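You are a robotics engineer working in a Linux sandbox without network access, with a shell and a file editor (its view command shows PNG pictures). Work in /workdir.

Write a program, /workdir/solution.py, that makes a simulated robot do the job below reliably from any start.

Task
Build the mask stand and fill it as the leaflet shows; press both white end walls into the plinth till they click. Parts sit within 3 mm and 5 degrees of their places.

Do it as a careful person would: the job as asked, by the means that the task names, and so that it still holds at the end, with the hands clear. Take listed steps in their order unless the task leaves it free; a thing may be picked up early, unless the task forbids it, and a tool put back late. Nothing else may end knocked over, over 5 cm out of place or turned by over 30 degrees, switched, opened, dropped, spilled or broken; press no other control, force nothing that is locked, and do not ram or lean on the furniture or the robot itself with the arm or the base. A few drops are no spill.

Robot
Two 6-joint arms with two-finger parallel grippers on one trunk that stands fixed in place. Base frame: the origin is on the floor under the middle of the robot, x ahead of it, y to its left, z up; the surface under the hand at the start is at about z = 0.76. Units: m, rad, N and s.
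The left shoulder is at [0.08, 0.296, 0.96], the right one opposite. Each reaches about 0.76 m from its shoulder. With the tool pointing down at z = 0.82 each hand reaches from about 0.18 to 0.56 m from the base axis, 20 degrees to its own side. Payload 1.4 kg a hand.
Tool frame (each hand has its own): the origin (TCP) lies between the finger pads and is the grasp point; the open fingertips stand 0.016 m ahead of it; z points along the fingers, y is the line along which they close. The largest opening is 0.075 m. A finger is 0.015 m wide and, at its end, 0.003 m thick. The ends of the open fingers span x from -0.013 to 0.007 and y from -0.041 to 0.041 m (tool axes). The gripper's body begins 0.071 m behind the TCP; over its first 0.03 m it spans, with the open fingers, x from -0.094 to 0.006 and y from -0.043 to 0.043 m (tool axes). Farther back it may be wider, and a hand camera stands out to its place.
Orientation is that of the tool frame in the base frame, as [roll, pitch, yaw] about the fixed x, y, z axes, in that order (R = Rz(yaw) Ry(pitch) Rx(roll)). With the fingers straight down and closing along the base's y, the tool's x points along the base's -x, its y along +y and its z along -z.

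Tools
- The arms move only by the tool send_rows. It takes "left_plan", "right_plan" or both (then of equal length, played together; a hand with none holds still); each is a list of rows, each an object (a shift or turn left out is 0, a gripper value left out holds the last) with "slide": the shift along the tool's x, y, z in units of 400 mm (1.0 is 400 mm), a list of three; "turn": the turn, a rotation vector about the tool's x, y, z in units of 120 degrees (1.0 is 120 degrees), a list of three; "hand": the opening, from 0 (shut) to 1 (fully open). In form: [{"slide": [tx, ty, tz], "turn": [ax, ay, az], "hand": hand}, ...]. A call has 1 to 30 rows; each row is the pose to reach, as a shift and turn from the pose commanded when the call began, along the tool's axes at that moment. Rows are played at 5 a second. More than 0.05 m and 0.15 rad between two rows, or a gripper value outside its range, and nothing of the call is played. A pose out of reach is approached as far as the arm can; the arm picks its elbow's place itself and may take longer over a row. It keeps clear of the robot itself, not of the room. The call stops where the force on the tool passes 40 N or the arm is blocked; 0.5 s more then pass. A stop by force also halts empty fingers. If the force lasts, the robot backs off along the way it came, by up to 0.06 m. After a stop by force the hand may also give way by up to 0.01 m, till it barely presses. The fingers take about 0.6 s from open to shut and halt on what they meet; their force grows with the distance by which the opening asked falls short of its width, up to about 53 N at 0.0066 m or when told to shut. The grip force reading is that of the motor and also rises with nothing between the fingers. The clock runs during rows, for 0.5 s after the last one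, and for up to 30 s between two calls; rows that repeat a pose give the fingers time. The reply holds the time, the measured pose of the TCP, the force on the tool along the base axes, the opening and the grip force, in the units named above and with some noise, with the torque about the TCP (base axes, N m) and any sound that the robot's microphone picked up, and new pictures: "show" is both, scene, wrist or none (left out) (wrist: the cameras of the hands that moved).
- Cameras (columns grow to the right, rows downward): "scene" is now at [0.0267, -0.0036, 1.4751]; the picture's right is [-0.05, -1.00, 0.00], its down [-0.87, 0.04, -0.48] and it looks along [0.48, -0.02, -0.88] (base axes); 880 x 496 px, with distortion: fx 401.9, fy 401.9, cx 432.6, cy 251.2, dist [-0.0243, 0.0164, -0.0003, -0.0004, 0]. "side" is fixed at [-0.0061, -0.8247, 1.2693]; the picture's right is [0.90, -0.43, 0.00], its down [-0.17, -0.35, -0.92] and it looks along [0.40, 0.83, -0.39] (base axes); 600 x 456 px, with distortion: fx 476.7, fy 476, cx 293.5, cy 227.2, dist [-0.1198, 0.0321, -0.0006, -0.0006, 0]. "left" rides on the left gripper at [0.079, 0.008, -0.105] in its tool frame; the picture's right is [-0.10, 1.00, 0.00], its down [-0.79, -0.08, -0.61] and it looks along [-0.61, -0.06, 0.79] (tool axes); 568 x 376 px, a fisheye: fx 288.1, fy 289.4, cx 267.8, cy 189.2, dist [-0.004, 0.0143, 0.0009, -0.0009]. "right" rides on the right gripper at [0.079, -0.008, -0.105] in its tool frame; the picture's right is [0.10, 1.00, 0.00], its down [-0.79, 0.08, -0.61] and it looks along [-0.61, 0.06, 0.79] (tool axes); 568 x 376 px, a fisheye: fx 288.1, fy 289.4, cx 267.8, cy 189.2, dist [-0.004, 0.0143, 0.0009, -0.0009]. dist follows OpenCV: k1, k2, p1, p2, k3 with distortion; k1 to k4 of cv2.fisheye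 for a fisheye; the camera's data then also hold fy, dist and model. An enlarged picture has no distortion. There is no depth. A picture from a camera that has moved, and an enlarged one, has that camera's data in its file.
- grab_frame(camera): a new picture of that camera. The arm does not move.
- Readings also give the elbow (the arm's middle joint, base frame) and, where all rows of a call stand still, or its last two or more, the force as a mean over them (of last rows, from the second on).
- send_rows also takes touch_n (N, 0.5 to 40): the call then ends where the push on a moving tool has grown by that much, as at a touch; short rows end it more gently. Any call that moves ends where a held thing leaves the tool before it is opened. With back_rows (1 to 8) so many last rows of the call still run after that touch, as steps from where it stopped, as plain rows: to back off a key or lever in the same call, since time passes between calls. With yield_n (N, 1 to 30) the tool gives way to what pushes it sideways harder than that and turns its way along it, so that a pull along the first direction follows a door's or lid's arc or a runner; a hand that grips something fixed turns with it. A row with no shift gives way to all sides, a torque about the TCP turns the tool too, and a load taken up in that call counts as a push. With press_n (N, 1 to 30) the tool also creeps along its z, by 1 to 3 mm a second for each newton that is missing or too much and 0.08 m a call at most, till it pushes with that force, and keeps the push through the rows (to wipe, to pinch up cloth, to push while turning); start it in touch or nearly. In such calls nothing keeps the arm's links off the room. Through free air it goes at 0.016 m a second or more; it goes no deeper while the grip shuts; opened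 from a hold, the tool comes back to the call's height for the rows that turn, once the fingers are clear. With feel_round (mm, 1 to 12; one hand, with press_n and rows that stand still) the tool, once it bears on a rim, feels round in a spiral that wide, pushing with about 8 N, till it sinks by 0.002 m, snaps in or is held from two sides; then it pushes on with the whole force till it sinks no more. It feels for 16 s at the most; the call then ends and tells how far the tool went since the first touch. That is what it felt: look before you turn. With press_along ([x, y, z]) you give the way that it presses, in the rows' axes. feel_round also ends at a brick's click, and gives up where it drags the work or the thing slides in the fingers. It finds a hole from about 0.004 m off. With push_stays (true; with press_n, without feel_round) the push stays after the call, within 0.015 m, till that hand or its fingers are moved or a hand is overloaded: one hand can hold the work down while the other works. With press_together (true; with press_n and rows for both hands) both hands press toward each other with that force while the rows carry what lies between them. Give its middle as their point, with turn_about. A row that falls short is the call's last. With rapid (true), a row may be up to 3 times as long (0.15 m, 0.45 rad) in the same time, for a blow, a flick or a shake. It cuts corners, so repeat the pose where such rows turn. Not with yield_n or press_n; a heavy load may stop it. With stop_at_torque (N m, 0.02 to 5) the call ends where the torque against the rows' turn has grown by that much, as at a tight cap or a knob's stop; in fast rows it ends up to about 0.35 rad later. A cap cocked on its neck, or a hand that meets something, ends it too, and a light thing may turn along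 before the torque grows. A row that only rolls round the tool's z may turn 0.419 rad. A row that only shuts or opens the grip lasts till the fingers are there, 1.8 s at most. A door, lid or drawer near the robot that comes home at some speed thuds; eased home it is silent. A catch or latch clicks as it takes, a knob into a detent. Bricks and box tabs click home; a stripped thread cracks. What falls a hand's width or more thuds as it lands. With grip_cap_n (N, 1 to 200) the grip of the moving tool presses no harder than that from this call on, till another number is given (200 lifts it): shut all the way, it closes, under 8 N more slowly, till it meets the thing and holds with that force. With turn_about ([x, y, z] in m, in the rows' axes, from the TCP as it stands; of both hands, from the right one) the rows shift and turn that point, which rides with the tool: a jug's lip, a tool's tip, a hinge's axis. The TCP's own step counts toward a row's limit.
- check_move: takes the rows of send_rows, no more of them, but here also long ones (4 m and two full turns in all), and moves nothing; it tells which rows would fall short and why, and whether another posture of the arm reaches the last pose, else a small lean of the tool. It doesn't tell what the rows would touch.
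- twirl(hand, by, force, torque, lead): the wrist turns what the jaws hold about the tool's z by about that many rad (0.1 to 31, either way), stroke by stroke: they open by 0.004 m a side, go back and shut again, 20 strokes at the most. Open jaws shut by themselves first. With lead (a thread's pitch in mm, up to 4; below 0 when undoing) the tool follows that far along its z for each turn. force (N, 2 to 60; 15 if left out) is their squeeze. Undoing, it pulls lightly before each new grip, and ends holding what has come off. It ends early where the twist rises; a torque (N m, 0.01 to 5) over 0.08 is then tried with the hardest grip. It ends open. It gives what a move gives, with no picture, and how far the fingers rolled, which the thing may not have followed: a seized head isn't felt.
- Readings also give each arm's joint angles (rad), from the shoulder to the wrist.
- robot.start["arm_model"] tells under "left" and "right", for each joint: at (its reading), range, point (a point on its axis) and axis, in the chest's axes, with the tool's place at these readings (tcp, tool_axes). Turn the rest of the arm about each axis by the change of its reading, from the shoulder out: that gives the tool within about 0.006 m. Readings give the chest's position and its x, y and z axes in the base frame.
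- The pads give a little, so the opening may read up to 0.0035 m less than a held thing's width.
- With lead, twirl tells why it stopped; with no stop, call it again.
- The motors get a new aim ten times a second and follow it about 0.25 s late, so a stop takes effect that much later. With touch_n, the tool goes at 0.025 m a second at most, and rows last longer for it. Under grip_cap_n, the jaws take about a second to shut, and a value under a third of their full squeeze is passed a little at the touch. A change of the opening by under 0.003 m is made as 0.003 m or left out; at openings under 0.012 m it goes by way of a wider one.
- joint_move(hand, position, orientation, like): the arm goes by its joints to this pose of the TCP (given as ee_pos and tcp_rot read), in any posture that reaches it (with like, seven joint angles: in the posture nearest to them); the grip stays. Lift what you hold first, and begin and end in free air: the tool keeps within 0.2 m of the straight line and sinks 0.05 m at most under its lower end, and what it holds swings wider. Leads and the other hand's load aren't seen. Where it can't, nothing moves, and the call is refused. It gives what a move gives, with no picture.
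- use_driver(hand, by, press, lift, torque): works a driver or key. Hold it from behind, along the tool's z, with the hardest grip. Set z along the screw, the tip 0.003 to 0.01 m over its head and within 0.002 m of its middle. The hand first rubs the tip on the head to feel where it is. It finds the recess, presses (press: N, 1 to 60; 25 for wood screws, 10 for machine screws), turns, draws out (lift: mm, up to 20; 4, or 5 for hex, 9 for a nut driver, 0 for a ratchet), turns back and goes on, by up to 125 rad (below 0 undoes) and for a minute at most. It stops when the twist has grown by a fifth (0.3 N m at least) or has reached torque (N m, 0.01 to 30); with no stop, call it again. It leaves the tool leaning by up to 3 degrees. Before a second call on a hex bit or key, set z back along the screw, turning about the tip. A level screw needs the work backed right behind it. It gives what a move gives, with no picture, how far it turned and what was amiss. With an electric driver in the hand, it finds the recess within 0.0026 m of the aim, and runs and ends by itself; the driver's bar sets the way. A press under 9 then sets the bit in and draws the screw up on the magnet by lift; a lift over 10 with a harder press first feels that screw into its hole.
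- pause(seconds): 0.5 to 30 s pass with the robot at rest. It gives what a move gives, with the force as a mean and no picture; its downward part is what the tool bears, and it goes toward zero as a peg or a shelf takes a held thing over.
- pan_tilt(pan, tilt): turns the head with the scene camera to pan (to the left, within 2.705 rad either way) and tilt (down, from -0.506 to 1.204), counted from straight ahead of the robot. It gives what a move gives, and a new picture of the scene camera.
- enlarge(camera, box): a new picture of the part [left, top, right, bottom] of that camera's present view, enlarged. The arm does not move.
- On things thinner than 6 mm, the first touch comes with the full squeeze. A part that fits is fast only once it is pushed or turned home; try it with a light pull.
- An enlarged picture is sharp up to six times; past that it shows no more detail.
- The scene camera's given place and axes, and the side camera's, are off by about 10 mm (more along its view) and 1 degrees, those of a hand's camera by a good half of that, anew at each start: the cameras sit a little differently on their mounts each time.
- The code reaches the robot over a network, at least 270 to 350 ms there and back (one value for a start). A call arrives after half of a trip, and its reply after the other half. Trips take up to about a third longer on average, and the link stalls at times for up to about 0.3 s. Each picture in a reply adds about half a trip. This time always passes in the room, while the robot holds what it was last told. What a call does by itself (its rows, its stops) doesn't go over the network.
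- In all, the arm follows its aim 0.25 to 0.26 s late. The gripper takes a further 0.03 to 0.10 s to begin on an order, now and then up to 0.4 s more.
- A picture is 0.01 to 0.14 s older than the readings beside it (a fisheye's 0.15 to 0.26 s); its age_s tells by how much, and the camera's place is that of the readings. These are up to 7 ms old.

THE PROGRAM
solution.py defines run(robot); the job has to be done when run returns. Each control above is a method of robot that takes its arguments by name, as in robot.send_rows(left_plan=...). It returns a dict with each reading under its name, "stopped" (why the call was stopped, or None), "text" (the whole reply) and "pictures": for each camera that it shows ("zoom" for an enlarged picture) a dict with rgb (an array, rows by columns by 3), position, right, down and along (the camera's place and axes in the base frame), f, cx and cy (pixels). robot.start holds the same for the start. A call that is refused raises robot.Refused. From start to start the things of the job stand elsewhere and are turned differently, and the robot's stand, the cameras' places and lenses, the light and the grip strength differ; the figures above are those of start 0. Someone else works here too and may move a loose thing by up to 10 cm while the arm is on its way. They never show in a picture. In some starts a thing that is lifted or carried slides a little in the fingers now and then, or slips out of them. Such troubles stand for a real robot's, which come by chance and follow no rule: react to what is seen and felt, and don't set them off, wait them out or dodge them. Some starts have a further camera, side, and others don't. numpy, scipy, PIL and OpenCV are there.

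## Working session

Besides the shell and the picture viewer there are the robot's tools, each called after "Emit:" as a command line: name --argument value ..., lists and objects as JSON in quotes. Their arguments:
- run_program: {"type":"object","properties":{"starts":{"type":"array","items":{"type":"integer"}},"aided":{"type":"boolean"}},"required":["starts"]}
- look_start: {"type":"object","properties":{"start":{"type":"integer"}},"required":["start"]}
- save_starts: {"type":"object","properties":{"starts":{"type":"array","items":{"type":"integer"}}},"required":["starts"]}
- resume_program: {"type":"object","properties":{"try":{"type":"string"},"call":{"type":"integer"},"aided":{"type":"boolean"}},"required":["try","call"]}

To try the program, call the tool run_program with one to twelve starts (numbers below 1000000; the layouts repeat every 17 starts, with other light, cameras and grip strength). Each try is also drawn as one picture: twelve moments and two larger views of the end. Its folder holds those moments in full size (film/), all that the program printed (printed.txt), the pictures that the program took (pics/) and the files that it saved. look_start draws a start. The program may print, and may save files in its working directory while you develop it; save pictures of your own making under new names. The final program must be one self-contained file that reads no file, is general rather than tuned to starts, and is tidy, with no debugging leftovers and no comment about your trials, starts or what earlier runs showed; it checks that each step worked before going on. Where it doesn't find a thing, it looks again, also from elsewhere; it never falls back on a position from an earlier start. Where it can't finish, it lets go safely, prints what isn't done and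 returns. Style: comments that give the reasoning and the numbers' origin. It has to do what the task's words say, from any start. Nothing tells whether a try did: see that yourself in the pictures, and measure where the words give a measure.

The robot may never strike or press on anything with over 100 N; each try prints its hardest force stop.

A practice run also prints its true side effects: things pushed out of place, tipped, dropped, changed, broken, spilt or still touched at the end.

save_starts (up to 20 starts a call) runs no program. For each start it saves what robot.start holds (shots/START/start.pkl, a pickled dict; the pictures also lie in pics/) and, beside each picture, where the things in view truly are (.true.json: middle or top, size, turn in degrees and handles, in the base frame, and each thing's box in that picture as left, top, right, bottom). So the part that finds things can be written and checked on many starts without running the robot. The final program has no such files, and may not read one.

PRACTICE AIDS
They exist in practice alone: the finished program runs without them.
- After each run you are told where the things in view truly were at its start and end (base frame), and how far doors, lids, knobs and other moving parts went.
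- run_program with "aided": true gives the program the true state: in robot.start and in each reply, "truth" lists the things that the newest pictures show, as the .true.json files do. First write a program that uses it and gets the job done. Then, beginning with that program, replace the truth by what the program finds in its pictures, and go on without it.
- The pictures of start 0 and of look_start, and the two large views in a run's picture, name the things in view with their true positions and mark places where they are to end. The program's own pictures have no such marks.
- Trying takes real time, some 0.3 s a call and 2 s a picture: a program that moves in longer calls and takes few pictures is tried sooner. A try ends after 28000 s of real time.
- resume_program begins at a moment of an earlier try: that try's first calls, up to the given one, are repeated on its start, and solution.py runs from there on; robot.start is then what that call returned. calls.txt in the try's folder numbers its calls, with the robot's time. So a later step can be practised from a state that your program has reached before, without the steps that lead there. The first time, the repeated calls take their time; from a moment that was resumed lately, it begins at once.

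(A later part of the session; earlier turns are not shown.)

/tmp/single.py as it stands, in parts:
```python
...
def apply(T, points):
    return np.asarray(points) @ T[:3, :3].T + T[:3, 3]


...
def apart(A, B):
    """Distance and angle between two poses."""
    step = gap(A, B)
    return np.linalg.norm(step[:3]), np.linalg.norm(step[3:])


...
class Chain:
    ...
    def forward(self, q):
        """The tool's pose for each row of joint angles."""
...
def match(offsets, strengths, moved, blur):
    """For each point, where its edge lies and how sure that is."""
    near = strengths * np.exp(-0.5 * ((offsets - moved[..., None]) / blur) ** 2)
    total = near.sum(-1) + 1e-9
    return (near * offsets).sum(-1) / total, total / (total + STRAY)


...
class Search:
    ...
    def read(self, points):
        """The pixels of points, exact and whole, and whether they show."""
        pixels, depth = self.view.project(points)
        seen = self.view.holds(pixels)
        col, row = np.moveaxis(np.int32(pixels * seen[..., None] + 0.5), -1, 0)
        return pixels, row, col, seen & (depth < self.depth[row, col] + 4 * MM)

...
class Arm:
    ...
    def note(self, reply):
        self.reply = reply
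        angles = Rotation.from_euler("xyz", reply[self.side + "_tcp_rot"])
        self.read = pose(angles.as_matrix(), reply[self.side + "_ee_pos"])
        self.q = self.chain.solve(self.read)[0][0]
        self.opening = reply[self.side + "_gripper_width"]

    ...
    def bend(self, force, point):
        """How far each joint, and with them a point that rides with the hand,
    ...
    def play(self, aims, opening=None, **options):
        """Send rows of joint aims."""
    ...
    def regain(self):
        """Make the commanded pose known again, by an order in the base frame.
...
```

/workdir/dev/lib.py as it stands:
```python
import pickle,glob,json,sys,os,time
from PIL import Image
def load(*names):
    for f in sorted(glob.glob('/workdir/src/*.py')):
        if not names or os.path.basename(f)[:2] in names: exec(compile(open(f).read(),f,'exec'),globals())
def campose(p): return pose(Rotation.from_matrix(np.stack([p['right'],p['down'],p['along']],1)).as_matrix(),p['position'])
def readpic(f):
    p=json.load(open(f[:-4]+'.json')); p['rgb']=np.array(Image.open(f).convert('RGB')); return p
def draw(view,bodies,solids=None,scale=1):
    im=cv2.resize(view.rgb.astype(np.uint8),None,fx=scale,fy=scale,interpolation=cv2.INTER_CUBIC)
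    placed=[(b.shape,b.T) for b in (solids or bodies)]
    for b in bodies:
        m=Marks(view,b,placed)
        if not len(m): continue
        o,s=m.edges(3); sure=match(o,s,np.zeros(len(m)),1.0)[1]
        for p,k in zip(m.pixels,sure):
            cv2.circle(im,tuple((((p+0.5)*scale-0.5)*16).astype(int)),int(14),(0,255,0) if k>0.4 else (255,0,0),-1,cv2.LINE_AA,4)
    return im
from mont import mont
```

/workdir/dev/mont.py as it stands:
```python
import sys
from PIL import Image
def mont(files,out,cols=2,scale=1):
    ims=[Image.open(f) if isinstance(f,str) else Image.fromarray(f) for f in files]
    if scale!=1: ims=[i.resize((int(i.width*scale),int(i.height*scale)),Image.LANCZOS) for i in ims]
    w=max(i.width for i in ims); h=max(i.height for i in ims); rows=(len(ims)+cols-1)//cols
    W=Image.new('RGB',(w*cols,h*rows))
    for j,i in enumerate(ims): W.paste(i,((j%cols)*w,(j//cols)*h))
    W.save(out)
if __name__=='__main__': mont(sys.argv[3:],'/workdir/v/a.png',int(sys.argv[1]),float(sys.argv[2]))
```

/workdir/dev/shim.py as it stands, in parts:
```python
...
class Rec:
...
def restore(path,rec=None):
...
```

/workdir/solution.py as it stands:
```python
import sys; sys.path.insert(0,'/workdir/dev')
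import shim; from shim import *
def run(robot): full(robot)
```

```bash
cd /workdir; ls shots | head -3; ls shots/0 shots/0/pics; python3 -c "
import json,glob
f=glob.glob('shots/0/pics/*scene.true.json')[0]
d=json.load(open(f))
print(json.dumps(d)[:1500])"; sed -n 140,152p runs/045_start105/calls.txt; grep -n "^14[5-9] \|^15[0-2] " runs/045_start105/trace.txt | cut -c1-250
```

```text
0
1
10
shots/0:
pics
start.pkl

shots/0/pics:
000_left.json
000_left.png
000_left.true.json
000_right.json
000_right.png
000_right.true.json
000_scene.json
000_scene.png
000_scene.true.json
000_side.json
000_side.png
000_side.true.json
{"time_s": 0.0, "things": [{"name": "green panel", "centre": [0.25, 0.218, 0.794], "size": [0.189, 0.004, 0.046], "yaw": -90.0, "tilt": 0, "foot_top_z": [0.771, 0.817], "box": [245, 333, 363, 347]}, {"name": "orange panel", "centre": [0.305, 0.217, 0.8], "size": [0.189, 0.004, 0.058], "yaw": -90.0, "tilt": 0, "foot_top_z": [0.771, 0.829], "box": [248, 300, 364, 318]}, {"name": "blue panel", "centre": [0.36, 0.217, 0.806], "size": [0.189, 0.004, 0.07], "yaw": -90.0, "tilt": 0, "foot_top_z": [0.771, 0.841], "box": [252, 268, 366, 290]}, {"name": "yellow mask bundle", "centre": [0.453, 0.19, 0.813], "size": [0.15, 0.032, 0.085], "yaw": -103.0, "tilt": 0, "foot_top_z": [0.771, 0.856], "box": [284, 209, 373, 257]}, {"name": "blue mask bundle", "centre": [0.566, 0.182, 0.776], "size": [0.175, 0.032, 0.092], "yaw": -90.0, "tilt": 90, "foot_top_z": [0.76, 0.792], "box": [297, 176, 385, 218]}, {"name": "header rail", "centre": [0.511, -0.326, 0.793], "size": [0.236, 0.012, 0.044], "yaw": -16.0, "tilt": 0, "foot_top_z": [0.771, 0.815], "box": [578, 202, 594, 262]}, {"name": "grooved end wall", "centre": [0.305, -0.21, 0.836], "size": [0.014, 0.112, 0.13], "yaw": -90.0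, "tilt": 0, "foot_top_z": [0.771, 0.901], "box": [537, 245, 576, 336]}, {"name": "grooved end wall", "centre": [0.321, -0.294, 0.836], "size": [0.014, 0.112, 0.13], "yaw": -87.0, "tilt": 0, "foot_top_z": [0.771, 0.901], "box": [578, 236, 631, 327]}, {"name": "mask stand plinth", "centre": [0.325, -0.03, 0.782], "size": [0
140 400.5 s send_rows
141 402.9 s send_rows
142 404.4 s send_rows
143 404.7 s enlarge
144 405.5 s enlarge
145 410.4 s send_rows
146 410.7 s enlarge
147 411.5 s enlarge
148 416.3 s send_rows
149 416.6 s enlarge
150 417.3 s enlarge
151 422.4 s send_rows
152 422.7 s enlarge
```

```bash
cd /workdir/src; cat 30_shapes.py 35_parts.py
```

```text
# ----------------------------------------------------------------- shapes

def crossed_boxes(boxes, points, eye):
    """The slab test: at which share of the way from each point to the eye
    does the line last leave a box? 0 where it crosses none."""
    with np.errstate(divide="ignore", invalid="ignore"):
        t = (boxes[:, :, None] - points[:, None]) / (eye - points)[:, None]
    enter, leave = t.min(1).max(2), t.max(1).min(2)
    return np.where((enter < leave) & (enter < 1), leave, 0).max(0, initial=0)


class Shape:
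    """A solid made of boxes less box-shaped cuts, with points on its edges.

    Boxes are (x0, x1, y0, y1, z0, z1) in millimetres. Edges are rounded with
    the radius given, which moves their place in a picture a little. Prints
    are straight borders of colour: two ends and the normal of their face.
    """

    SPACING = 1.5 * MM

    def __init__(self, solids, cuts=(), radius=0.5, prints=()):
        self.radius = radius * MM
        every = np.array(list(solids) + list(cuts), float).reshape(-1, 3, 2)
        grid = [np.unique(every[:, a]) for a in range(3)]
        full = np.zeros([len(g) - 1 for g in grid], bool)
        for k, box in enumerate(every):
            cells = [slice(*np.searchsorted(g, b)) for g, b in zip(grid, box)]
            full[tuple(cells)] = k < len(solids)
        grid = [g * MM for g in grid]
        self.low = np.array([g[0] for g in grid])
        self.high = np.array([g[-1] for g in grid])
        self.size = self.high - self.low
        self.middle = (self.high + self.low) / 2
        self.bounds = np.array([self.low, self.high])
        self.boxes = self._merge(full, grid)
        self.hull = self.boxes if len(solids) > 1 else self.bounds  # cuts filled in
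        rows = self._sample_edges(full, grid)
        for first, last, normal in np.array(prints, float):
            count = int(np.linalg.norm(last - first) * MM / self.SPACING)
            rows += [np.r_[p * MM, unit(last - first), normal, normal, False]
                     for p in np.linspace(first, last, count)]
        self.points, self.along, self.face_a, self.face_b, convex = np.split(
            np.array(rows), [3, 6, 9, 12], 1)
        self.convex = convex[:, 0] > 0
        # An evenly spread number for each point, to thin the points out by.
        self.rank = (np.arange(len(rows)) * 0.618034) % 1

    @staticmethod
    def _merge(full, grid):
        """Cover the filled cells with few boxes, for ray tests."""
        boxes, todo = [], full.copy()
        while todo.any():
            low = np.argwhere(todo)[0]
            high = low + 1
            for a in np.argsort(full.shape):
                while high[a] < full.shape[a]:
                    more = high + np.eye(3, dtype=int)[a]
                    if not full[tuple(map(slice, low, more))].all():
                        break
                    high = more
            todo[tuple(map(slice, low, high))] = False
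            boxes.append([[g[i] for g, i in zip(grid, end)]
                          for end in (low, high)])
        return np.array(boxes)

    def _sample_edges(self, full, grid):
        """An edge runs where one or three of four cells round it are full."""
        rows = []
        for a in range(3):
            b, c = (a + 1) % 3, (a + 2) % 3
            cells = np.pad(full.transpose(a, b, c), 1).astype(int)
            for j, k in np.ndindex(len(grid[b]), len(grid[c])):
                round_it = cells[:, j:j + 2, k:k + 2].reshape(-1, 4)
                kind = round_it @ [1, 2, 4, 8]
                ends = np.flatnonzero(np.diff(kind))
                for i, stop in zip(ends, ends[1:]):
                    four = round_it[i + 1]
                    if four.sum() not in (1, 3):
                        continue
                    convex = four.sum() == 1
                    odd = np.argmax(four == convex)
                    sign = -1 if convex else 1
                    sides = (sign * (2 * (odd // 2) - 1) * np.eye(3)[b],
                             sign * (2 * (odd % 2) - 1) * np.eye(3)[c])
                    first = grid[a][i] + self.radius + 0.5 * MM
                    last = grid[a][stop] - self.radius - 0.5 * MM
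                    count = max(1, int((last - first) / self.SPACING))
                    for t in (np.arange(count) + 0.5) / count:
                        p = np.zeros(3)
                        p[[a, b, c]] = (first + t * (last - first),
                                        grid[b][j], grid[c][k])
                        rows.append(np.r_[p, np.eye(3)[a], *sides, convex])
        return rows

    def outline(self, eye):
        """Where the rounded edges appear from an eye in the shape's frame,
        which of them face it, and which of those bound the silhouette."""
        ray = unit(eye - self.points)
        a = np.sum(ray * self.face_a, 1)
        b = np.sum(ray * self.face_b, 1)
        out = unit(self.face_a + self.face_b)
        # A face seen almost edge-on is too thin to show both of its edges.
        rim = self.convex & (np.minimum(a, b) < 0.02)
        facing = np.where(self.convex, np.maximum(a, b) > 0.02,
                          np.minimum(a, b) > 0.1)
        if self.radius >= 2 * MM:  # so round an edge is sharp only in outline
            facing &= rim | ~self.convex
        across = unit(np.cross(ray, self.along))
        across *= np.sign(np.sum(across * out, 1))[:, None]
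        bulge = np.where(rim[:, None], across, out) - self.face_a - self.face_b
        points = self.points + self.radius * self.convex[:, None] * bulge
        return points, out, facing, rim

    def hides(self, points, eye):
        """Whether the solid lies between an eye and each of the points."""
        return crossed_boxes(self.boxes, points[None], eye[None, None]) > 0

    def distance(self, points):
        """Distance of points from the solid; below 0 inside one of its boxes."""
        d = np.maximum(self.boxes[:, 0, None] - points,
                       points - self.boxes[:, 1, None])
        outside = np.linalg.norm(np.maximum(d, 0), axis=2)
        return (outside + np.minimum(d.max(2), 0)).min(0)


class Wire(Shape):
    """Lines (in millimetres) that show from wherever the camera is."""

    def __init__(self, lines):
        rows = [np.r_[p, unit(b - a)] for points in np.array(lines) * MM
                for a, b in zip(points, points[1:])
                for p in np.linspace(a, b, 12)[1:-1]]
        self.points, self.along = np.split(np.array(rows), 2, 1)
        self.rank = np.zeros(len(rows))

    def outline(self, eye):
        every = np.ones(len(self.points), bool)
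        return self.points, 0 * self.points, every, every


def block(thick, long, z0, z1, x=0.0, y=0.0):
    return (x - thick / 2, x + thick / 2, y - long / 2, y + long / 2, z0, z1)


def bundle_shape(long, high):
    """A bundle has a 32 mm paper band round its middle, and white hems that
    take up 7.5 % of its faces along the top and the foot."""
    prints = []
    for side in (-1, 1):
        prints.append([(-13, 16 * side, high), (13, 16 * side, high), Z])
        for x in (-16, 16):
            prints.append([(x, 16 * side, 4), (x, 16 * side, high - 4), X * x / 16])
            prints += [[(x, 18 * side, z), (x, (long / 2 - 4) * side, z), X * x / 16]
                       for z in (0.075 * high, 0.925 * high)]
    return Shape([block(32, long, 0, high)], radius=2, prints=prints)


# The parts, measured by fitting these models to close-ups. Each stands on its
# origin, with its thickness along x and its length along y.
SLOT_Y, SLOT_FLOOR, PLINTH_TOP = 98, 8, 22
GROOVE_X = 47
PLINTH = Shape([block(128, 232, 0, PLINTH_TOP)],
               [block(113, 15, SLOT_FLOOR, PLINTH_TOP, y=y)
                for y in (-SLOT_Y, SLOT_Y)])
WALL = Shape([block(14, 112, 0, 130)],
             [block(4, 5.2, 14, 130, x, y)
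              for x in (-5, 5) for y in (-GROOVE_X, 0, GROOVE_X)]
             + [block(14, 13.2, 120, 130)])
RAIL = Shape([block(12, 236, 0, 44)],
             [block(12, 15.2, 0, 11, y=y) for y in (-SLOT_Y, SLOT_Y)])
PANELS = {colour: Shape([block(4, 189, 0, high)])
          for colour, high in (("blue", 70), ("orange", 58), ("green", 46))}
BUNDLES = {"blue": bundle_shape(175, 92), "yellow": bundle_shape(150, 85)}
# The parts board has its origin in the middle of its top. Its wooden blocks
# are the panels' rack and the holders for the walls and the rail.
BOARD_THICK = 10.5
BOARD = Shape([block(310, 680, -BOARD_THICK, 0)])
BLOCKS = Shape(
    [(x0, x1, y - 8, y + 8, 0, 16) for y in (175, 300)
     for x0, x1 in ((-134, -117.5), (-112.5, -62.5), (-57.5, -7.5), (-2.5, 14))]
    + [(-75, -45, y0, y1, 0, 16) for y0, y1 in ((-182.5, -166.5), (-267.5, -197.5))]
    + [block(14, 16, 0, 16, x, y) for x in (88.5, 115.5) for y in (-160, -260)],
    radius=1)
TABLE_Z, TABLE_EDGE = 0.76, 0.15
BOARD_Z = TABLE_Z + BOARD_THICK * MM
# The outline of the fully open fingers, as the hand's own camera shows it.
FINGERS = Wire([[(x, side * (37.5 + y), z) for x, y, z in points]
                for side in (-1, 1) for points in (
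                    ((7, 1.8, 15.2), (7, 6.4, -11.3), (6, 19, -41)),
                    ((6.1, -0.7, 16.2), (-3.8, -0.9, 15.8), (-13, -0.6, 6.8)))])
# The leaflet leans back by 27 degrees on an easel; its origin is at its foot.
LEAFLET = Shape([(0, 3, -210, 210, 0, 297)])
LEAFLET_LEAN = 27 * DEG
```

```bash
cd /workdir; grep "^1[5-6][0-9] " runs/045_start117/trace.txt | cut -c1-200; sed -n 1,3p dev/lib.py; ls runs/045_start117/cp*; cat src/20_kinematics.py | sed -n 1,84p
```

```text
import pickle,glob,json,sys,os,time
from PIL import Image
def load(*names):
runs/045_start117/cp_014.pkl
runs/045_start117/cp_035.pkl
runs/045_start117/cp_039.pkl
runs/045_start117/cp_081.pkl


# ------------------------------------------------------------- kinematics

class Chain:
    """The joints of one arm, as robot.start["arm_model"] gives them.

    A swivel carries three parallel hinges (shoulder, elbow, wrist), then come
    a sideways hinge and the roll, whose axes cross. So the joint angles of a
    tool pose follow in closed form, for many poses at once.
    """

    USED = [0, 1, 3, 4, 5, 6]  # the model's third joint is a locked dummy

    def __init__(self, model, chest):
        self.rest = np.array(model["at"])[self.USED]
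        self.limits = np.array(model["range"])[self.USED]
        self.points = apply(chest, np.array(model["point"])[self.USED])
        self.axes = unit(np.array(model["axis"])[self.USED] @ chest[:3, :3].T)
        axes = Rotation.from_matrix(np.array(model["tool_axes"]).T)
        self.tool = chest @ pose(axes.as_matrix(), model["tcp"])
        self.shoulder = self.points[1]
        roll, axis = self.points[5], self.axes[5]
        self.cross = roll + axis * ((self.points[4] - roll) @ axis)
        self.cross_in_tool = apply(inverse(self.tool), self.cross)

    def forward(self, q):
        """The tool's pose for each row of joint angles."""
        T = self.tool
        turns = (np.reshape(q, (-1, 6)) - self.rest).T
        for point, axis, angle in zip(self.points[::-1], self.axes[::-1],
                                      turns[::-1]):
            step = np.tile(np.eye(4), (len(angle), 1, 1))
            step[:, :3, :3] = Rotation.from_rotvec(np.outer(angle, axis)).as_matrix()
            step[:, :3, 3] = point - step[:, :3, :3] @ point
            T = step @ T
        return T

    def jacobian(self, q):
        """How the tool is nudged by a turn of each joint."""
        here, *there = self.forward(q + 1e-4 * np.eye(7, 6, -1))
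        return np.array([gap(here, T) for T in there]).T / 1e-4

    def solve(self, poses):
        """Joint angles, and the places of elbow, wrist and axis crossing."""
        T = np.asarray(poses).reshape(-1, 4, 4)
        swivel, hinge = self.axes[0], self.axes[1]
        base, shoulder, elbow, wrist = self.points[:4]
        level = np.array([1.0, 1.0, 0.0])
        cross = T[:, :3, 3] + T[:, :3, :3] @ self.cross_in_tool
        q0 = angle_about(swivel, (self.cross - base) * level,
                         (cross - base) * level)
        # Everything else is worked out with the swivel turned back.
        ahead = rotated(T[:, :3, 2], swivel, -q0)
        side = rotated(T[:, :3, 0], swivel, -q0)
        aim = base + rotated(cross - base, swivel, -q0)
        pitch = angle_about(hinge, np.cross(hinge, self.tool[:3, 2]),
                            np.cross(hinge, ahead))
        aim = aim - rotated(self.cross - wrist, hinge, pitch) - shoulder
        upper, fore = elbow - shoulder, wrist - elbow
        a, b = np.linalg.norm(upper), np.linalg.norm(fore)
        cosine = (np.sum(aim ** 2, 1) - a * a - b * b) / (2 * a * b)
        bend = angle_about(hinge, upper, fore)
        q2 = np.sign(bend) * np.arccos(np.clip(cosine, -1, 1)) - bend
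        q1 = angle_about(hinge, upper + rotated(fore, hinge, q2), aim)
        q3 = wrapped(pitch - q1 - q2)
        sideways = rotated(self.axes[4], hinge, pitch)
        q4 = angle_about(sideways, rotated(self.tool[:3, 2], hinge, pitch),
                         ahead)
        rolled = rotated(rotated(self.tool[:3, 0], hinge, pitch), sideways, q4)
        q5 = angle_about(ahead * np.sign(self.axes[5] @ self.tool[:3, 2]),
                         rolled, side)
        signs = np.r_[1, np.sign(self.axes[1:4] @ hinge), 1, 1]
        q = self.rest + np.stack([q0, q1, q2, q3, q4, q5], 1) * signs
        q[:, 5] = wrapped(q[:, 5])
        links = [shoulder + rotated(upper, hinge, q1), shoulder + aim]
        links = [base + rotated(p - base, swivel, q0) for p in links]
        return q, np.stack(links + [cross], 1)

    def spare(self, q):
        """The least distance (rad) to a joint's limit; below 0 out of reach.
        A nearly straight elbow follows badly, so that counts as a limit too."""
        slack = np.minimum(q - self.limits[:, 0], self.limits[:, 1] - q)
        return np.minimum(slack.min(1), q[:, 2] - 0.45)
```

```bash
cd /workdir; tail -32 runs/045_start117/trace.txt | cut -c1-170; grep -n "stopped\|heard" runs/045_start117/log.txt | head
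```

```text
162:  [142] heard: snap
164:  [144] heard: pop
165:  [145] heard: snap
184:  [162] stopped in row 5 (right hand): the arm was blocked (hand on something outside); the commanded pose is now the measured one
223:  [204] stopped in row 5 (right hand): the arm was blocked (hand on something outside); the commanded pose is now the measured one
260:  [245] stopped in row 5 (right hand): the arm was blocked (hand on something outside); the commanded pose is now the measured one
274:Not done: not both walls were heard to click and stay so.
```

```bash
cd /workdir; ls -la runs/045_start117/*.txt runs/045_start105/*.txt; sed -n 150,190p runs/045_start117/log.txt | cut -c1-200
```

```text
-rw-r--r-- 1 agent agent 18356 Jan  1  1970 runs/045_start105/calls.txt
-rw-r--r-- 1 agent agent 90720 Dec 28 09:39 runs/045_start105/log.txt
-rw-r--r-- 1 agent agent     0 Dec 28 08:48 runs/045_start105/looks.txt
-rw-r--r-- 1 agent agent   276 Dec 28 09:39 runs/045_start105/printed.txt
-rw-r--r-- 1 agent agent     0 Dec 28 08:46 runs/045_start105/trace.txt
-rw-r--r-- 1 agent agent  5346 Jan  1  1970 runs/045_start117/calls.txt
-rw-r--r-- 1 agent agent 29950 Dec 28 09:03 runs/045_start117/log.txt
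-rw-r--r-- 1 agent agent     0 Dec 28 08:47 runs/045_start117/looks.txt
-rw-r--r-- 1 agent agent   416 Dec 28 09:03 runs/045_start117/printed.txt
-rw-r--r-- 1 agent agent     0 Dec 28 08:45 runs/045_start117/trace.txt
push left 33 28
132 l c q [0.21 0.54 1.3  1.23 1.55 1.74] move [  0  -6 -88  93   7   1] err [-1  5  0 -2 -4 -3] sag [ 0 -3  1 -1 -2 -2] [0.2 -0.3 -2.0 | -0.2 0.2 -0.1] 
again left wall 1 None
134 l f q [ 0.61  0.84  0.78  1.14  1.15 -0.93] move [  404   314  -530   -81  -391 -2667] err [-1 -5 10 -7 -7 -4] sag [ 1 -1 -4  2  1  0] [-0.2 -0.2 -0.1 | -0.3 0.0 -0.2] 
136 l 1630 0.83 0 0.61115 0.84424 0.78116 1.14285 1.15011 -0.93342 0.01001 0.99982 -0.01621 0.48585 0.86776 -0.01674 -0.49670 -0.02572 -0.49688 -0.00909 -0.86777 0.94053
  [136] look l d[-1.4 2.9 -2.0 | 0.6 0.5 -0.1] all:1630/0.83 plinth:376/0.97 rightwa:740/0.81  0.7s
137 l f q [ 0.62  0.83  0.84  1.09  1.16 -0.92] move [  5 -13  58 -60   6  10] err [ 2  2 -2  2  2 -1] sag [ 0 -2 -3  1  0  0] [-0.4 -0.4 -0.5 | 0.1 0.0 -0.1] 
138 l c q [ 0.61  0.82  0.91  1.    1.15 -0.93] move [ -2 -11  83 -74  -2   1] err [-2 -1 -6 -7 -2 -2] sag [ 0 -2 -3  1  0  0] [2.8 -1.3 2.7 | -0.5 -0.6 -0.1] 
touch left [  0.     0.   122.75] [-0.5   0.   -0.87] [ 2.81 -1.32 -0.52]
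push left 12 10
push left 16 17
push left 20 19
  [142] heard: snap
push left 22 18
  [144] heard: pop
  [145] heard: snap
145 l c q [ 0.61  0.84  0.77  1.13  1.16 -0.93] move [   1   18 -144  105    2   -2] err [ -1  -2 -13   7   1   0] sag [ 0 -2 -3  1  0  0] [1.3 0.3 4.5 | -0.2 -0.4 0.1] 
again right wall 1 18.310106498871054
147 l f q [-0.76 -0.13  1.74  1.22  1.53 -0.17] move [-1378  -964   975    89   374   752] err [ 3 -3 -2  5  0  4] sag [-1 -1 -2 -1  0 -1] [-0.1 -1.2 1.3 | -0.0 -0.1 0.1] 
148 l f q [0.09 0.63 1.18 1.24 1.29 1.63] move [ 855  761 -571   30 -240 1797] err [  1   2  10 -10  -1  -1] sag [-2 -2 -6  4  1 -1] [-0.0 -0.6 -3.3 | -0.1 0.1 -0.1] 
150 l 1951 0.88 0 0.09272 0.63439 1.17902 1.24030 1.28825 1.62593 -0.01129 -0.99989 -0.00912 0.51858 -0.96522 0.01328 -0.26108 0.16612 0.26118 0.00586 -0.96527 0.95087
  [150] look l d[0.9 0.4 1.0 | -0.1 0.3 0.1] all:1951/0.88 plinth:341/0.98 leftwal:506/0.92  0.7s
151 l f q [0.09 0.63 1.26 1.16 1.3  1.63] move [  4  -8  84 -84   4   5] err [-3  3 -8  7  3 -4] sag [-1 -3 -2  1 -1  1] [0.6 1.7 0.6 | 0.2 0.0 -0.1] 
152 l f q [0.1  0.62 1.27 1.15 1.29 1.63] move [ 3 -3  8 -7 -3  4] err [ 0 -7 10 -9 -3 -4] sag [-1  0 -7  5  1  3] [-0.6 -0.4 0.5 | -0.2 -0.4 -0.2] 
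154 r f q [ 0.94  0.74  1.17  0.58  1.63 -1.52] move [ 1575   735  -444  -780    83 -1543] err [ 1 -6  0 -5  1 -1] sag [ 1 -6  1 -4  1  0] [0.3 1.4 4.4 | 0.5 -0.5 0.1] 
156 r 1055 0.88 0 0.94244 0.74233 1.17499 0.58082 1.63006 -1.52350 0.76985 -0.42913 0.47241 0.45235 -0.63404 -0.59879 0.48932 0.15584 0.07290 -0.67624 -0.73307 0.95682
  [156] look r d[0.1 2.6 2.2 | -0.4 -1.4 -0.9] all:1055/0.88 plinth:129/0.98 leftwal:343/0.81  0.6s
157 r f q [ 0.93  0.76  1.21  0.54  1.6  -1.52] move [-10  26  39 -37 -34   0] err [-1 -5 -3 -3  0  0] sag [ 1 -4  3 -3  1  0] [1.3 1.0 4.4 | 0.5 -0.4 -0.0] 
158 r f q [ 0.93  0.77  1.22  0.54  1.6  -1.53] move [1 5 3 3 0 0] err [ 0 -3  7 -3  2 -3] sag [ 1 -3 -1 -1  0  1] [-0.2 -1.0 -0.4 | -0.2 -0.1 0.1] 
159 l c q [0.09 0.63 1.27 1.14 1.28 1.63] move [-6 16  5 -9 -4 -6] err [ 3 -5 -8  2 -2  7] sag [-1  0 -7  5  1  3] [1.7 -1.6 4.5 | -0.2 -0.5 0.2] 
touch left [  0.   -28.   131.42] [-0.26  0.   -0.97] [ 1.71 -1.56  1.36]
160 r c q [ 0.93  0.77  1.23  0.52  1.6  -1.53] move [  0   9  11 -21  -2   3] err [ 0 -9  2  0  1 -3] sag [ 1 -3 -1 -1  0  1] [0.3 -0.1 4.4 | 0.3 -0.3 0.1] 
touch right [  0.    28.   131.91] [ 0.5  -0.43 -0.75] [ 0.17 -0.11  1.55]
push left 12 11
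  [162] stopped in row 5 (right hand): the arm was blocked (hand on something outside); the commanded pose is now the measured one
push right 12 1
166 l c q [0.08 0.56 1.18 1.19 1.19 1.63] move [  4  39 -61 113  79 -13] err [-10 -65  -5 -45 -89   7] sag [-1  0 -7  5  1  3] [8.8 -9.2 40.0 | -5.7 -6.0 0.1] 
167 r c q [ 0.93  0.75  1.17  0.61  1.6  -1.53] move [ -1 -13 -80  95  -4  -1] err [-1  1  5  1  0 -1] sag [ 1 -3 -1 -1  0  1] [-0.5 -1.5 -3.0 | -0.4 0.2 0.0] 
again left wall 2 None
169 r f q [-0.62  0.02  1.62  1.37  1.55  0.02] move [-1556  -730   452   762   -51  1551] err [ 1  3  1 -4  1  1] sag [ 0 -4 -1  0  0  1] [0.8 -0.3 -1.0 | -0.0 0.0 0.0] 
171 l f q [0.2  0.55 1.28 1.26 1.55 1.73] move [120 -18 115  54 351  98] err [ 0  6 -9  8  0 -1] sag [-1 -3 -3  1  1  3] [-0.0 0.0 -0.3 | 0.1 0.3 -0.1] 
```

```bash
cd /workdir/dev; cat > t48.py <<'E'
from shim import *
import re,glob
b=restore('/workdir/runs/045_start117/cp_081.pkl')
rows=[]
for d in sorted(glob.glob('/workdir/runs/045_*')):
    q={}; last={}; blocked=False
    for l in open(d+'/log.txt'):
        m=re.match(r'\d+ ([lr]) c q \[([^\]]*)\]',l)
        if m: q[m[1]]=np.array(m[2].split(),float)
        if 'blocked' in l: blocked=True
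        m=re.match(r'push (\w)\w+ (\d+) (\d+)',l)
        if m:
            s=m[1]; last.setdefault(s,[q[s],0,0,None])
            if blocked: last[s][3]=int(m[2])
            else: last[s][1:3]=int(m[2]),int(m[3])
            blocked=False
        if l.startswith('again'):
            blocked=False
            for s,(qq,ok,felt,bad) in last.items():
                arm=b.left if s=='l' else b.right; arm.q=qq; lev=arm.bend(-Z,apply(arm.hand,TIP))[0]
                def info(F):
                    a,c=arm.chain.forward([qq,qq+F*lev]); g=gap(a,c); return '%3d N %4.0f mm %.3f rad q%s'%(F,np.linalg.norm(g[:3])/MM,np.linalg.norm(g[3:]),(F*lev*1e3).round().astype(int))
                rows.append((bad or 0,'%s %s felt %d ok %s | %s'%(d[-3:],s,felt,info(ok),info(bad) if bad else ''),np.abs(ok*lev).max()))
            last={}
for r in rows:
    if r[0]: print(r[1])
print()
for r in sorted([r for r in rows if not r[0]],key=lambda r:-r[2])[:14]: print(r[1])
E
python3 t48.py
```

```text
105 r felt 34 ok  40 N  103 mm 0.249 rad q[   0  184  113 -100 -152    4] |  44 N  113 mm 0.274 rad q[   0  203  124 -110 -167    4]
105 r felt 34 ok  40 N  105 mm 0.262 rad q[   0  186  115  -88 -153    5] |  44 N  115 mm 0.288 rad q[   0  204  126  -97 -168    6]
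105 r felt 35 ok  40 N  102 mm 0.244 rad q[   0  184  113 -100 -144    3] |  43 N  110 mm 0.263 rad q[   0  198  122 -108 -155    3]
105 r felt 34 ok  40 N  104 mm 0.261 rad q[   0  186  114  -88 -153    5] |  44 N  115 mm 0.287 rad q[   0  204  126  -97 -168    6]
105 r felt 34 ok  40 N  102 mm 0.244 rad q[   0  184  113 -100 -144    3] |  44 N  112 mm 0.269 rad q[   0  203  124 -110 -159    3]
105 r felt 34 ok  40 N  103 mm 0.245 rad q[   0  185  113 -100 -144    3] |  44 N  113 mm 0.270 rad q[   0  204  124 -110 -159    3]
105 r felt 35 ok  40 N  102 mm 0.244 rad q[   0  184  113 -100 -144    3] |  43 N  110 mm 0.263 rad q[   0  198  122 -108 -155    3]
105 r felt 33 ok  40 N  102 mm 0.244 rad q[   0  184  113 -100 -144    3] |  44 N  112 mm 0.269 rad q[   0  203  124 -110 -159    3]
105 r felt 35 ok  40 N  102 mm 0.244 rad q[   0  184  113 -100 -144    3] |  43 N  110 mm 0.263 rad q[   0  198  122 -108 -155    3]
105 r felt 34 ok  40 N  104 mm 0.255 rad q[   0  186  114  -90 -144    4] |  44 N  114 mm 0.281 rad q[   0  204  126  -99 -159    4]
117 r felt 0 ok   0 N    0 mm 0.000 rad q[0 0 0 0 0 0] |  12 N  110 mm 0.331 rad q[  0  87  60 179 -50  32]
117 r felt 0 ok   0 N    0 mm 0.000 rad q[0 0 0 0 0 0] |  12 N  111 mm 0.334 rad q[  0  87  60 182 -48  32]
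117 r felt 0 ok   0 N    0 mm 0.000 rad q[0 0 0 0 0 0] |  12 N  112 mm 0.337 rad q[  0  88  60 184 -49  33]

111 r felt 24 ok  28 N  127 mm 0.456 rad q[   0  144  105  142 -241   27] | 
113 l felt 23 ok  24 N  125 mm 0.405 rad q[  0 142  89 109 224  -7] | 
113 l felt 22 ok  24 N  124 mm 0.403 rad q[  0 141  89 109 220  -7] | 
105 r felt 38 ok  43 N  111 mm 0.278 rad q[   0  199  123  -94 -158    4] | 
105 r felt 17 ok  19 N  129 mm 0.425 rad q[   0  116   83  198 -179   47] | 
105 r felt 18 ok  19 N  128 mm 0.424 rad q[   0  115   83  197 -181   47] | 
105 l felt 38 ok  43 N  103 mm 0.259 rad q[   0  186  121 -107 -165    0] | 
105 l felt 38 ok  43 N  103 mm 0.259 rad q[   0  186  121 -107 -165    0] | 
109 r felt 37 ok  44 N   98 mm 0.328 rad q[   0  168  132  -29 -184   17] | 
112 l felt 28 ok  33 N  121 mm 0.384 rad q[  0 182 115  86   4   4] | 
105 r felt 20 ok  21 N  125 mm 0.419 rad q[   0  130   89  181 -127   38] | 
108 r felt 24 ok  26 N   86 mm 0.305 rad q[   0  116   86   45 -181   27] | 
112 l felt 28 ok  32 N  120 mm 0.386 rad q[  0 179 113  93  -3   7] | 
105 r felt 21 ok  22 N  126 mm 0.418 rad q[  0 142  92 179  64   4] | 
```

```bash
cd /workdir; grep -n "^touch" -B3 runs/045_start117/log.txt | head -5 | cut -c1-170; cat > dev/press.py <<'E'
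import sys; sys.path.insert(0,'/workdir/dev')
import shim; from shim import *
def run(robot):
    rec=Rec(robot); b=restore('/workdir/runs/045_start117/cp_081.pkl',rec); arm=b.left
    arm.load=None; b.right.load=None
    arm.note(robot.start); arm.regain()
    rest=arm.q+arm.sag; lev=arm.bend(-Z,apply(arm.hand,TIP))[0]; z0=arm.read[2,3]
    def go(leads,**k):
        try: arm.play(rest+np.outer(leads,lev),**k); s='ok'
        except Trouble as t: s=str(t)[25:70]
        r=arm.reply; print(np.round(leads).astype(int),k,s,'F',r['left_contact_force'],'err %.0f dz %.1f'%(apart(arm.order,arm.read)[0]/MM,(arm.read[2,3]-z0)/MM),'t',r['time'])
        if k: print('   ',r['text'][:300].replace('\n',' / '))
        if s!='ok': arm.regain(); arm.play(np.array([rest]*2))
        return s=='ok'
    go([0,0])
    go([8,16,24,24,24,24,24,24,24,24]); go([28]*10); go([30]*10); go([32]*10); go([34]*10) ; go([20,10,0,0])
    go([10,20,30,38]); go([38]); go([20,10,0,0])
    go([10,20,30,40,40,30,20,10,0])
    go([10,20,30,42,42,42,30,20,10,0])
    go([10,20,20]); go([20]*15,press_n=30); 
    r=rec.pause(seconds=1.0); print(r['left_contact_force'])
    go([20]*15,press_n=30)
E
cp dev/press.py solution.py
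```

```text
140-120 l f q [0.21 0.54 1.33 1.2  1.55 1.74] move [  1 -37  91 -64  -3   0] err [-1  4 -3 -1  1  3] sag [ 0 -3 -3  2  0 -2] [1.3 0.4 -0.7 | 0.0 -0.0 0.3] 
141-121 l f q [0.21 0.54 1.32 1.21 1.55 1.74] move [ 1 -4  3  1 -1 -3] err [ 0  0 -9  7  3  0] sag [ 0 -3  1 -1 -2 -2] [0.4 0.2 2.1 | 0.1 -0.1 -0.0] 
142-122 l c q [0.21 0.54 1.39 1.14 1.55 1.74] move [  0   9  71 -78  -3   0] err [ 1 -7 -6  7 -1 -1] sag [ 0 -3  1 -1 -2 -2] [-0.1 -0.5 4.4 | -0.1 -0.3 -0.1] 
143:touch left [  0.   0. 120.] [-0.  0. -1.] [-0.05 -0.51  1.34]
--
```

Emit:
resume_program --try "045_start117" --call 122

```text
start 117: the program ran to its end; ended at 417 s after 19 calls; force stops 0; side effects: ms end1 is still touched; picture: runs/046_start117/film.png
truly, at the start (base frame, m): green panel middle [0.4, 0.317, 0.794], turned -90.0 degrees; orange panel middle [0.455, 0.317, 0.8], turned -90.0 degrees; blue panel middle [0.51, 0.317, 0.806], turned -90.0 degrees; yellow mask bundle middle [0.708, 0.13, 0.789], turned -90.0 degrees; blue mask bundle middle [0.654, 0.405, 0.817], turned -85.0 degrees; header rail middle [0.535, -0.258, 0.793], turned -14.0 degrees; grooved end wall middle [0.455, -0.11, 0.836], turned -90.0 degrees; grooved end wall middle [0.455, -0.195, 0.836], turned -90.0 degrees; mask stand plinth middle [0.475, 0.07, 0.782], turned -90.0 degrees; wet wipe pack middle [0.434, 0.588, 0.785], turned -40.0 degrees; grey parts board middle [0.515, 0.08, 0.773], turned -90.0 degrees; kitchen scale tare button middle [0.654, -0.455, 0.779], slid to -0.0 (shut 0.0, open 0.002); travel wipe sachet middle [0.453, 0.638, 0.815], turned -78.0 degrees; packing card middle [0.6, -0.61, 0.76], turned -86.0 degrees
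truly, at the end (base frame, m): green panel middle [0.4, 0.317, 0.794], turned -90.0 degrees; orange panel middle [0.455, 0.317, 0.8], turned -90.0 degrees; blue panel middle [0.51, 0.317, 0.806], turned -90.0 degrees; yellow mask bundle middle [0.667, 0.131, 0.813], turned -90.0 degrees; blue mask bundle middle [0.654, 0.405, 0.817], turned -85.0 degrees; header rail middle [0.535, -0.258, 0.793], turned -14.0 degrees; grooved end wall middle [0.473, -0.028, 0.846], turned -90.0 degrees; grooved end wall middle [0.474, 0.168, 0.844], turned -90.0 degrees; mask stand plinth middle [0.473, 0.07, 0.782], turned -90.0 degrees; grey parts board middle [0.515, 0.08, 0.773], turned -90.0 degrees; mask stand leaflet middle [0.839, 0.039, 0.893], turned -90.0 degrees; wet wipe pack middle [0.434, 0.588, 0.785], turned -40.0 degrees
truly, parts that move: kitchen scale tare button slides from 0 (shut) to 2 (open) mm: -0 at the start, -0 to -0 on the way, -0 at the end
[0 0] {} ok F [-2.1, 0.5, -0.8] err 1 dz -0.1 t 377.7
[ 8 16 24 24 24 24 24 24 24 24] {} ok F [0.5, 0.2, 21.0] err 79 dz -6.7 t 380.5
[28 28 28 28 28 28 28 28 28 28] {} ok F [0.8, -0.4, 24.8] err 91 dz -9.2 t 383.4
[30 30 30 30 30 30 30 30 30 30] {} ok F [2.7, -0.5, 27.0] err 96 dz -11.2 t 386.4
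[32 32 32 32 32 32 32 32 32 32] {} ok F [1.8, -0.6, 26.7] err 101 dz -13.7 t 389.2
[34 34 34 34 34 34 34 34 34 34] {} ok F [0.7, 0.6, 28.6] err 107 dz -14.6 t 392.2
[20 10  0  0] {} ok F [-5.2, 1.1, -0.4] err 1 dz 1.5 t 394.1
  [90] heard: snap
[10 20 30 38] {} ok F [5.1, -1.1, 32.9] err 119 dz -16.7 t 395.8
[38] {} ok F [3.4, -1.8, 32.2] err 119 dz -16.6 t 396.8
[20 10  0  0] {} ok F [-5.7, 2.2, -2.2] err 2 dz 0.1 t 398.6
[10 20 30 40 40 30 20 10  0] {} ok F [-1.9, 2.1, -1.4] err 2 dz -1.2 t 401.3
  [94] stopped in row 8 (left hand): the arm was blocked (hand on something outside); the commanded pose is now the measured one
[10 20 30 42 42 42 30 20 10  0] {}  stopped in row 8 (left hand): the arm was bl F [0.8, -1.3, 4.3] err 0 dz -2.8 t 403.7
[10 20 20] {} ok F [-0.3, 0.2, 16.9] err 68 dz -6.2 t 407.5
[20 20 20 20 20 20 20 20 20 20 20 20 20 20 20] {'press_n': 30} ok F [-1.4, 1.5, 29.6] err 61 dz -14.0 t 411.4
    time: 411.4 / left_ee_pos: [0.472, 0.1684, 0.9067] / left_tcp_rot: [-3.059, -0.024, -1.611] / left_contact_force: [-1.4, 1.5, 29.6] / left_mean force: [0.49, 0.77, 26.65] / left_ft_torque: [0.05, 0.13, 0.02] / left_gripper_width: 0.0 / left_grip_force: 42.7 / left_joint angles: [0.204, 0.532, 0.0, 1.447, 1.077, 1.5
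[0.0, 1.4, 29.3]
[20 20 20 20 20 20 20 20 20 20 20 20 20 20 20] {'press_n': 30} ok F [-0.6, 1.6, 31.5] err 61 dz -14.4 t 417.1
    time: 417.1 / left_ee_pos: [0.472, 0.1683, 0.9063] / left_tcp_rot: [-3.059, -0.035, -1.611] / left_contact_force: [-0.6, 1.6, 31.5] / left_mean force: [-0.44, 1.53, 31.11] / left_ft_torque: [0.08, 0.19, 0.0] / left_gripper_width: 0.0 / left_grip_force: 42.6 / left_joint angles: [0.201, 0.532, 0.0, 1.452, 1.072, 1.5
```

```bash
cd /workdir; python3 - <<'E'
s=open('dev/press.py').read()
s=s[:s.index('    go([0,0])')]+'''    go([0,0])
    go([10,20,20]); go([24,28,32,36,36,36,36,36],press_n=30); go([40,44,44,44,44],press_n=30); go([48,52,52,52,52],press_n=30);  go([56,60,60,60],press_n=30)
    r=rec.pause(seconds=2.0); print(r['left_contact_force'],r['stopped'])
    arm.regain(); go([0,0,0]); print(gap(arm.chain.forward(rest)[0],arm.read)[:3]/MM)
    go([10,20,28,28]); go([36,40,28,28]); go([36,44,44,28,28]); go([10,0,0])
'''
s=s.replace("if k: print('   ',r['text'][:300].replace('\\n',' / '))","if k: print('   ',r.get('left_mean force'),[l for l in r['text'].split('\\n') if not l.startswith(('left_','right_','time','chest','head'))])")
open('dev/press.py','w').write(s)
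E
cp dev/press.py solution.py
```

```text
(no output)
```

Emit:
resume_program --try "045_start117" --call 122

```text
start 117: the program ran to its end; ended at 409 s after 22 calls; force stops 3, the hardest at 46 N; side effects: ms end1 is still touched; picture: runs/047_start117/film.png
truly, at the start (base frame, m): green panel middle [0.4, 0.317, 0.794], turned -90.0 degrees; orange panel middle [0.455, 0.317, 0.8], turned -90.0 degrees; blue panel middle [0.51, 0.317, 0.806], turned -90.0 degrees; yellow mask bundle middle [0.708, 0.13, 0.789], turned -90.0 degrees; blue mask bundle middle [0.654, 0.405, 0.817], turned -85.0 degrees; header rail middle [0.535, -0.258, 0.793], turned -14.0 degrees; grooved end wall middle [0.455, -0.11, 0.836], turned -90.0 degrees; grooved end wall middle [0.455, -0.195, 0.836], turned -90.0 degrees; mask stand plinth middle [0.475, 0.07, 0.782], turned -90.0 degrees; wet wipe pack middle [0.434, 0.588, 0.785], turned -40.0 degrees; grey parts board middle [0.515, 0.08, 0.773], turned -90.0 degrees; kitchen scale tare button middle [0.654, -0.455, 0.779], slid to -0.0 (shut 0.0, open 0.002); travel wipe sachet middle [0.453, 0.638, 0.815], turned -78.0 degrees; packing card middle [0.6, -0.61, 0.76], turned -86.0 degrees
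truly, at the end (base frame, m): green panel middle [0.4, 0.317, 0.794], turned -90.0 degrees; orange panel middle [0.455, 0.317, 0.8], turned -90.0 degrees; blue panel middle [0.51, 0.317, 0.806], turned -90.0 degrees; yellow mask bundle middle [0.667, 0.131, 0.813], turned -90.0 degrees; blue mask bundle middle [0.654, 0.405, 0.817], turned -85.0 degrees; header rail middle [0.535, -0.258, 0.793], turned -14.0 degrees; grooved end wall middle [0.473, -0.029, 0.845], turned -90.0 degrees; grooved end wall middle [0.474, 0.168, 0.844], turned -90.0 degrees; mask stand plinth middle [0.474, 0.07, 0.782], turned -90.0 degrees; grey parts board middle [0.515, 0.08, 0.773], turned -90.0 degrees; mask stand leaflet middle [0.839, 0.039, 0.893], turned -90.0 degrees; wet wipe pack middle [0.434, 0.588, 0.785], turned -40.0 degrees
truly, parts that move: kitchen scale tare button slides from 0 (shut) to 2 (open) mm: -0 at the start, -0 to -0 on the way, -0 at the end
F [2.2, -0.1, 33.7] err 114 dz -16.3 t 381.6
    [1.61, -0.15, 32.79] ["left joints allow a turn about the tool's z of: [3.84, -0.175]", 'heard: snap']
  [86] heard: pop
  [86] stopped in row 3 (left hand): the force on the tool passed its limit at 42 N (the readings are from after the stop); the commanded pose is now the measured one
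[40 44 44 44 44] {'press_n': 30}  stopped in row 3 (left hand): the force on t F [0.3, 0.2, 2.2] err 0 dz -2.6 t 382.9
    None ["left joints allow a turn about the tool's z of: [3.84, -0.175]", 'heard: pop', 'stops so far: 1, the hardest at 42 N', 'stopped in row 3 (left hand): the force on the tool passed its limit at 42 N (the readings are from after the stop); the commanded pose is now the measured one']
  [87] heard: snap
  [89] stopped in row 6 (left hand): the force on the tool passed its limit at 44 N (the readings are from after the stop); the commanded pose is now the measured one
[48 52 52 52 52] {'press_n': 30}  stopped in row 6 (left hand): the force on t F [1.3, -1.3, 5.0] err 0 dz -2.9 t 387.4
    None ["left joints allow a turn about the tool's z of: [3.84, -0.175]", 'stops so far: 2, the hardest at 44 N', 'stopped in row 6 (left hand): the force on the tool passed its limit at 44 N (the readings are from after the stop); the commanded pose is now the measured one']
  [90] heard: pop
  [91] heard: snap
  [92] heard: pop
  [92] stopped in row 5 (left hand): the force on the tool passed its limit at 46 N (the readings are from after the stop); the commanded pose is now the measured one
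[56 60 60 60] {'press_n': 30}  stopped in row 5 (left hand): the force on t F [0.7, 0.4, 4.5] err 0 dz -2.8 t 392.0
    None ["left joints allow a turn about the tool's z of: [3.84, -0.175]", 'heard: pop', 'stops so far: 3, the hardest at 46 N', 'stopped in row 5 (left hand): the force on the tool passed its limit at 46 N (the readings are from after the stop); the commanded pose is now the measured one']
  [93] heard: snap
[-2.2, 0.9, -0.2] None
[0 0 0] {} ok F [-2.6, 0.1, -0.2] err 2 dz 3.0 t 399.8
[0.86 0.64 1.87]
[10 20 28 28] {} ok F [-0.7, 0.5, 23.0] err 91 dz -9.9 t 401.5
[36 40 28 28] {} ok F [-1.7, 1.2, 22.8] err 88 dz -10.8 t 403.4
  [100] stopped in row 4 (left hand): the arm was blocked (hand on something outside); the commanded pose is now the measured one
[36 44 44 28 28] {}  stopped in row 4 (left hand): the arm was bl F [1.3, -0.5, 3.3] err 0 dz -3.1 t 405.0
[10  0  0] {} ok F [1.5, 1.0, 0.9] err 3 dz -1.2 t 408.9
```

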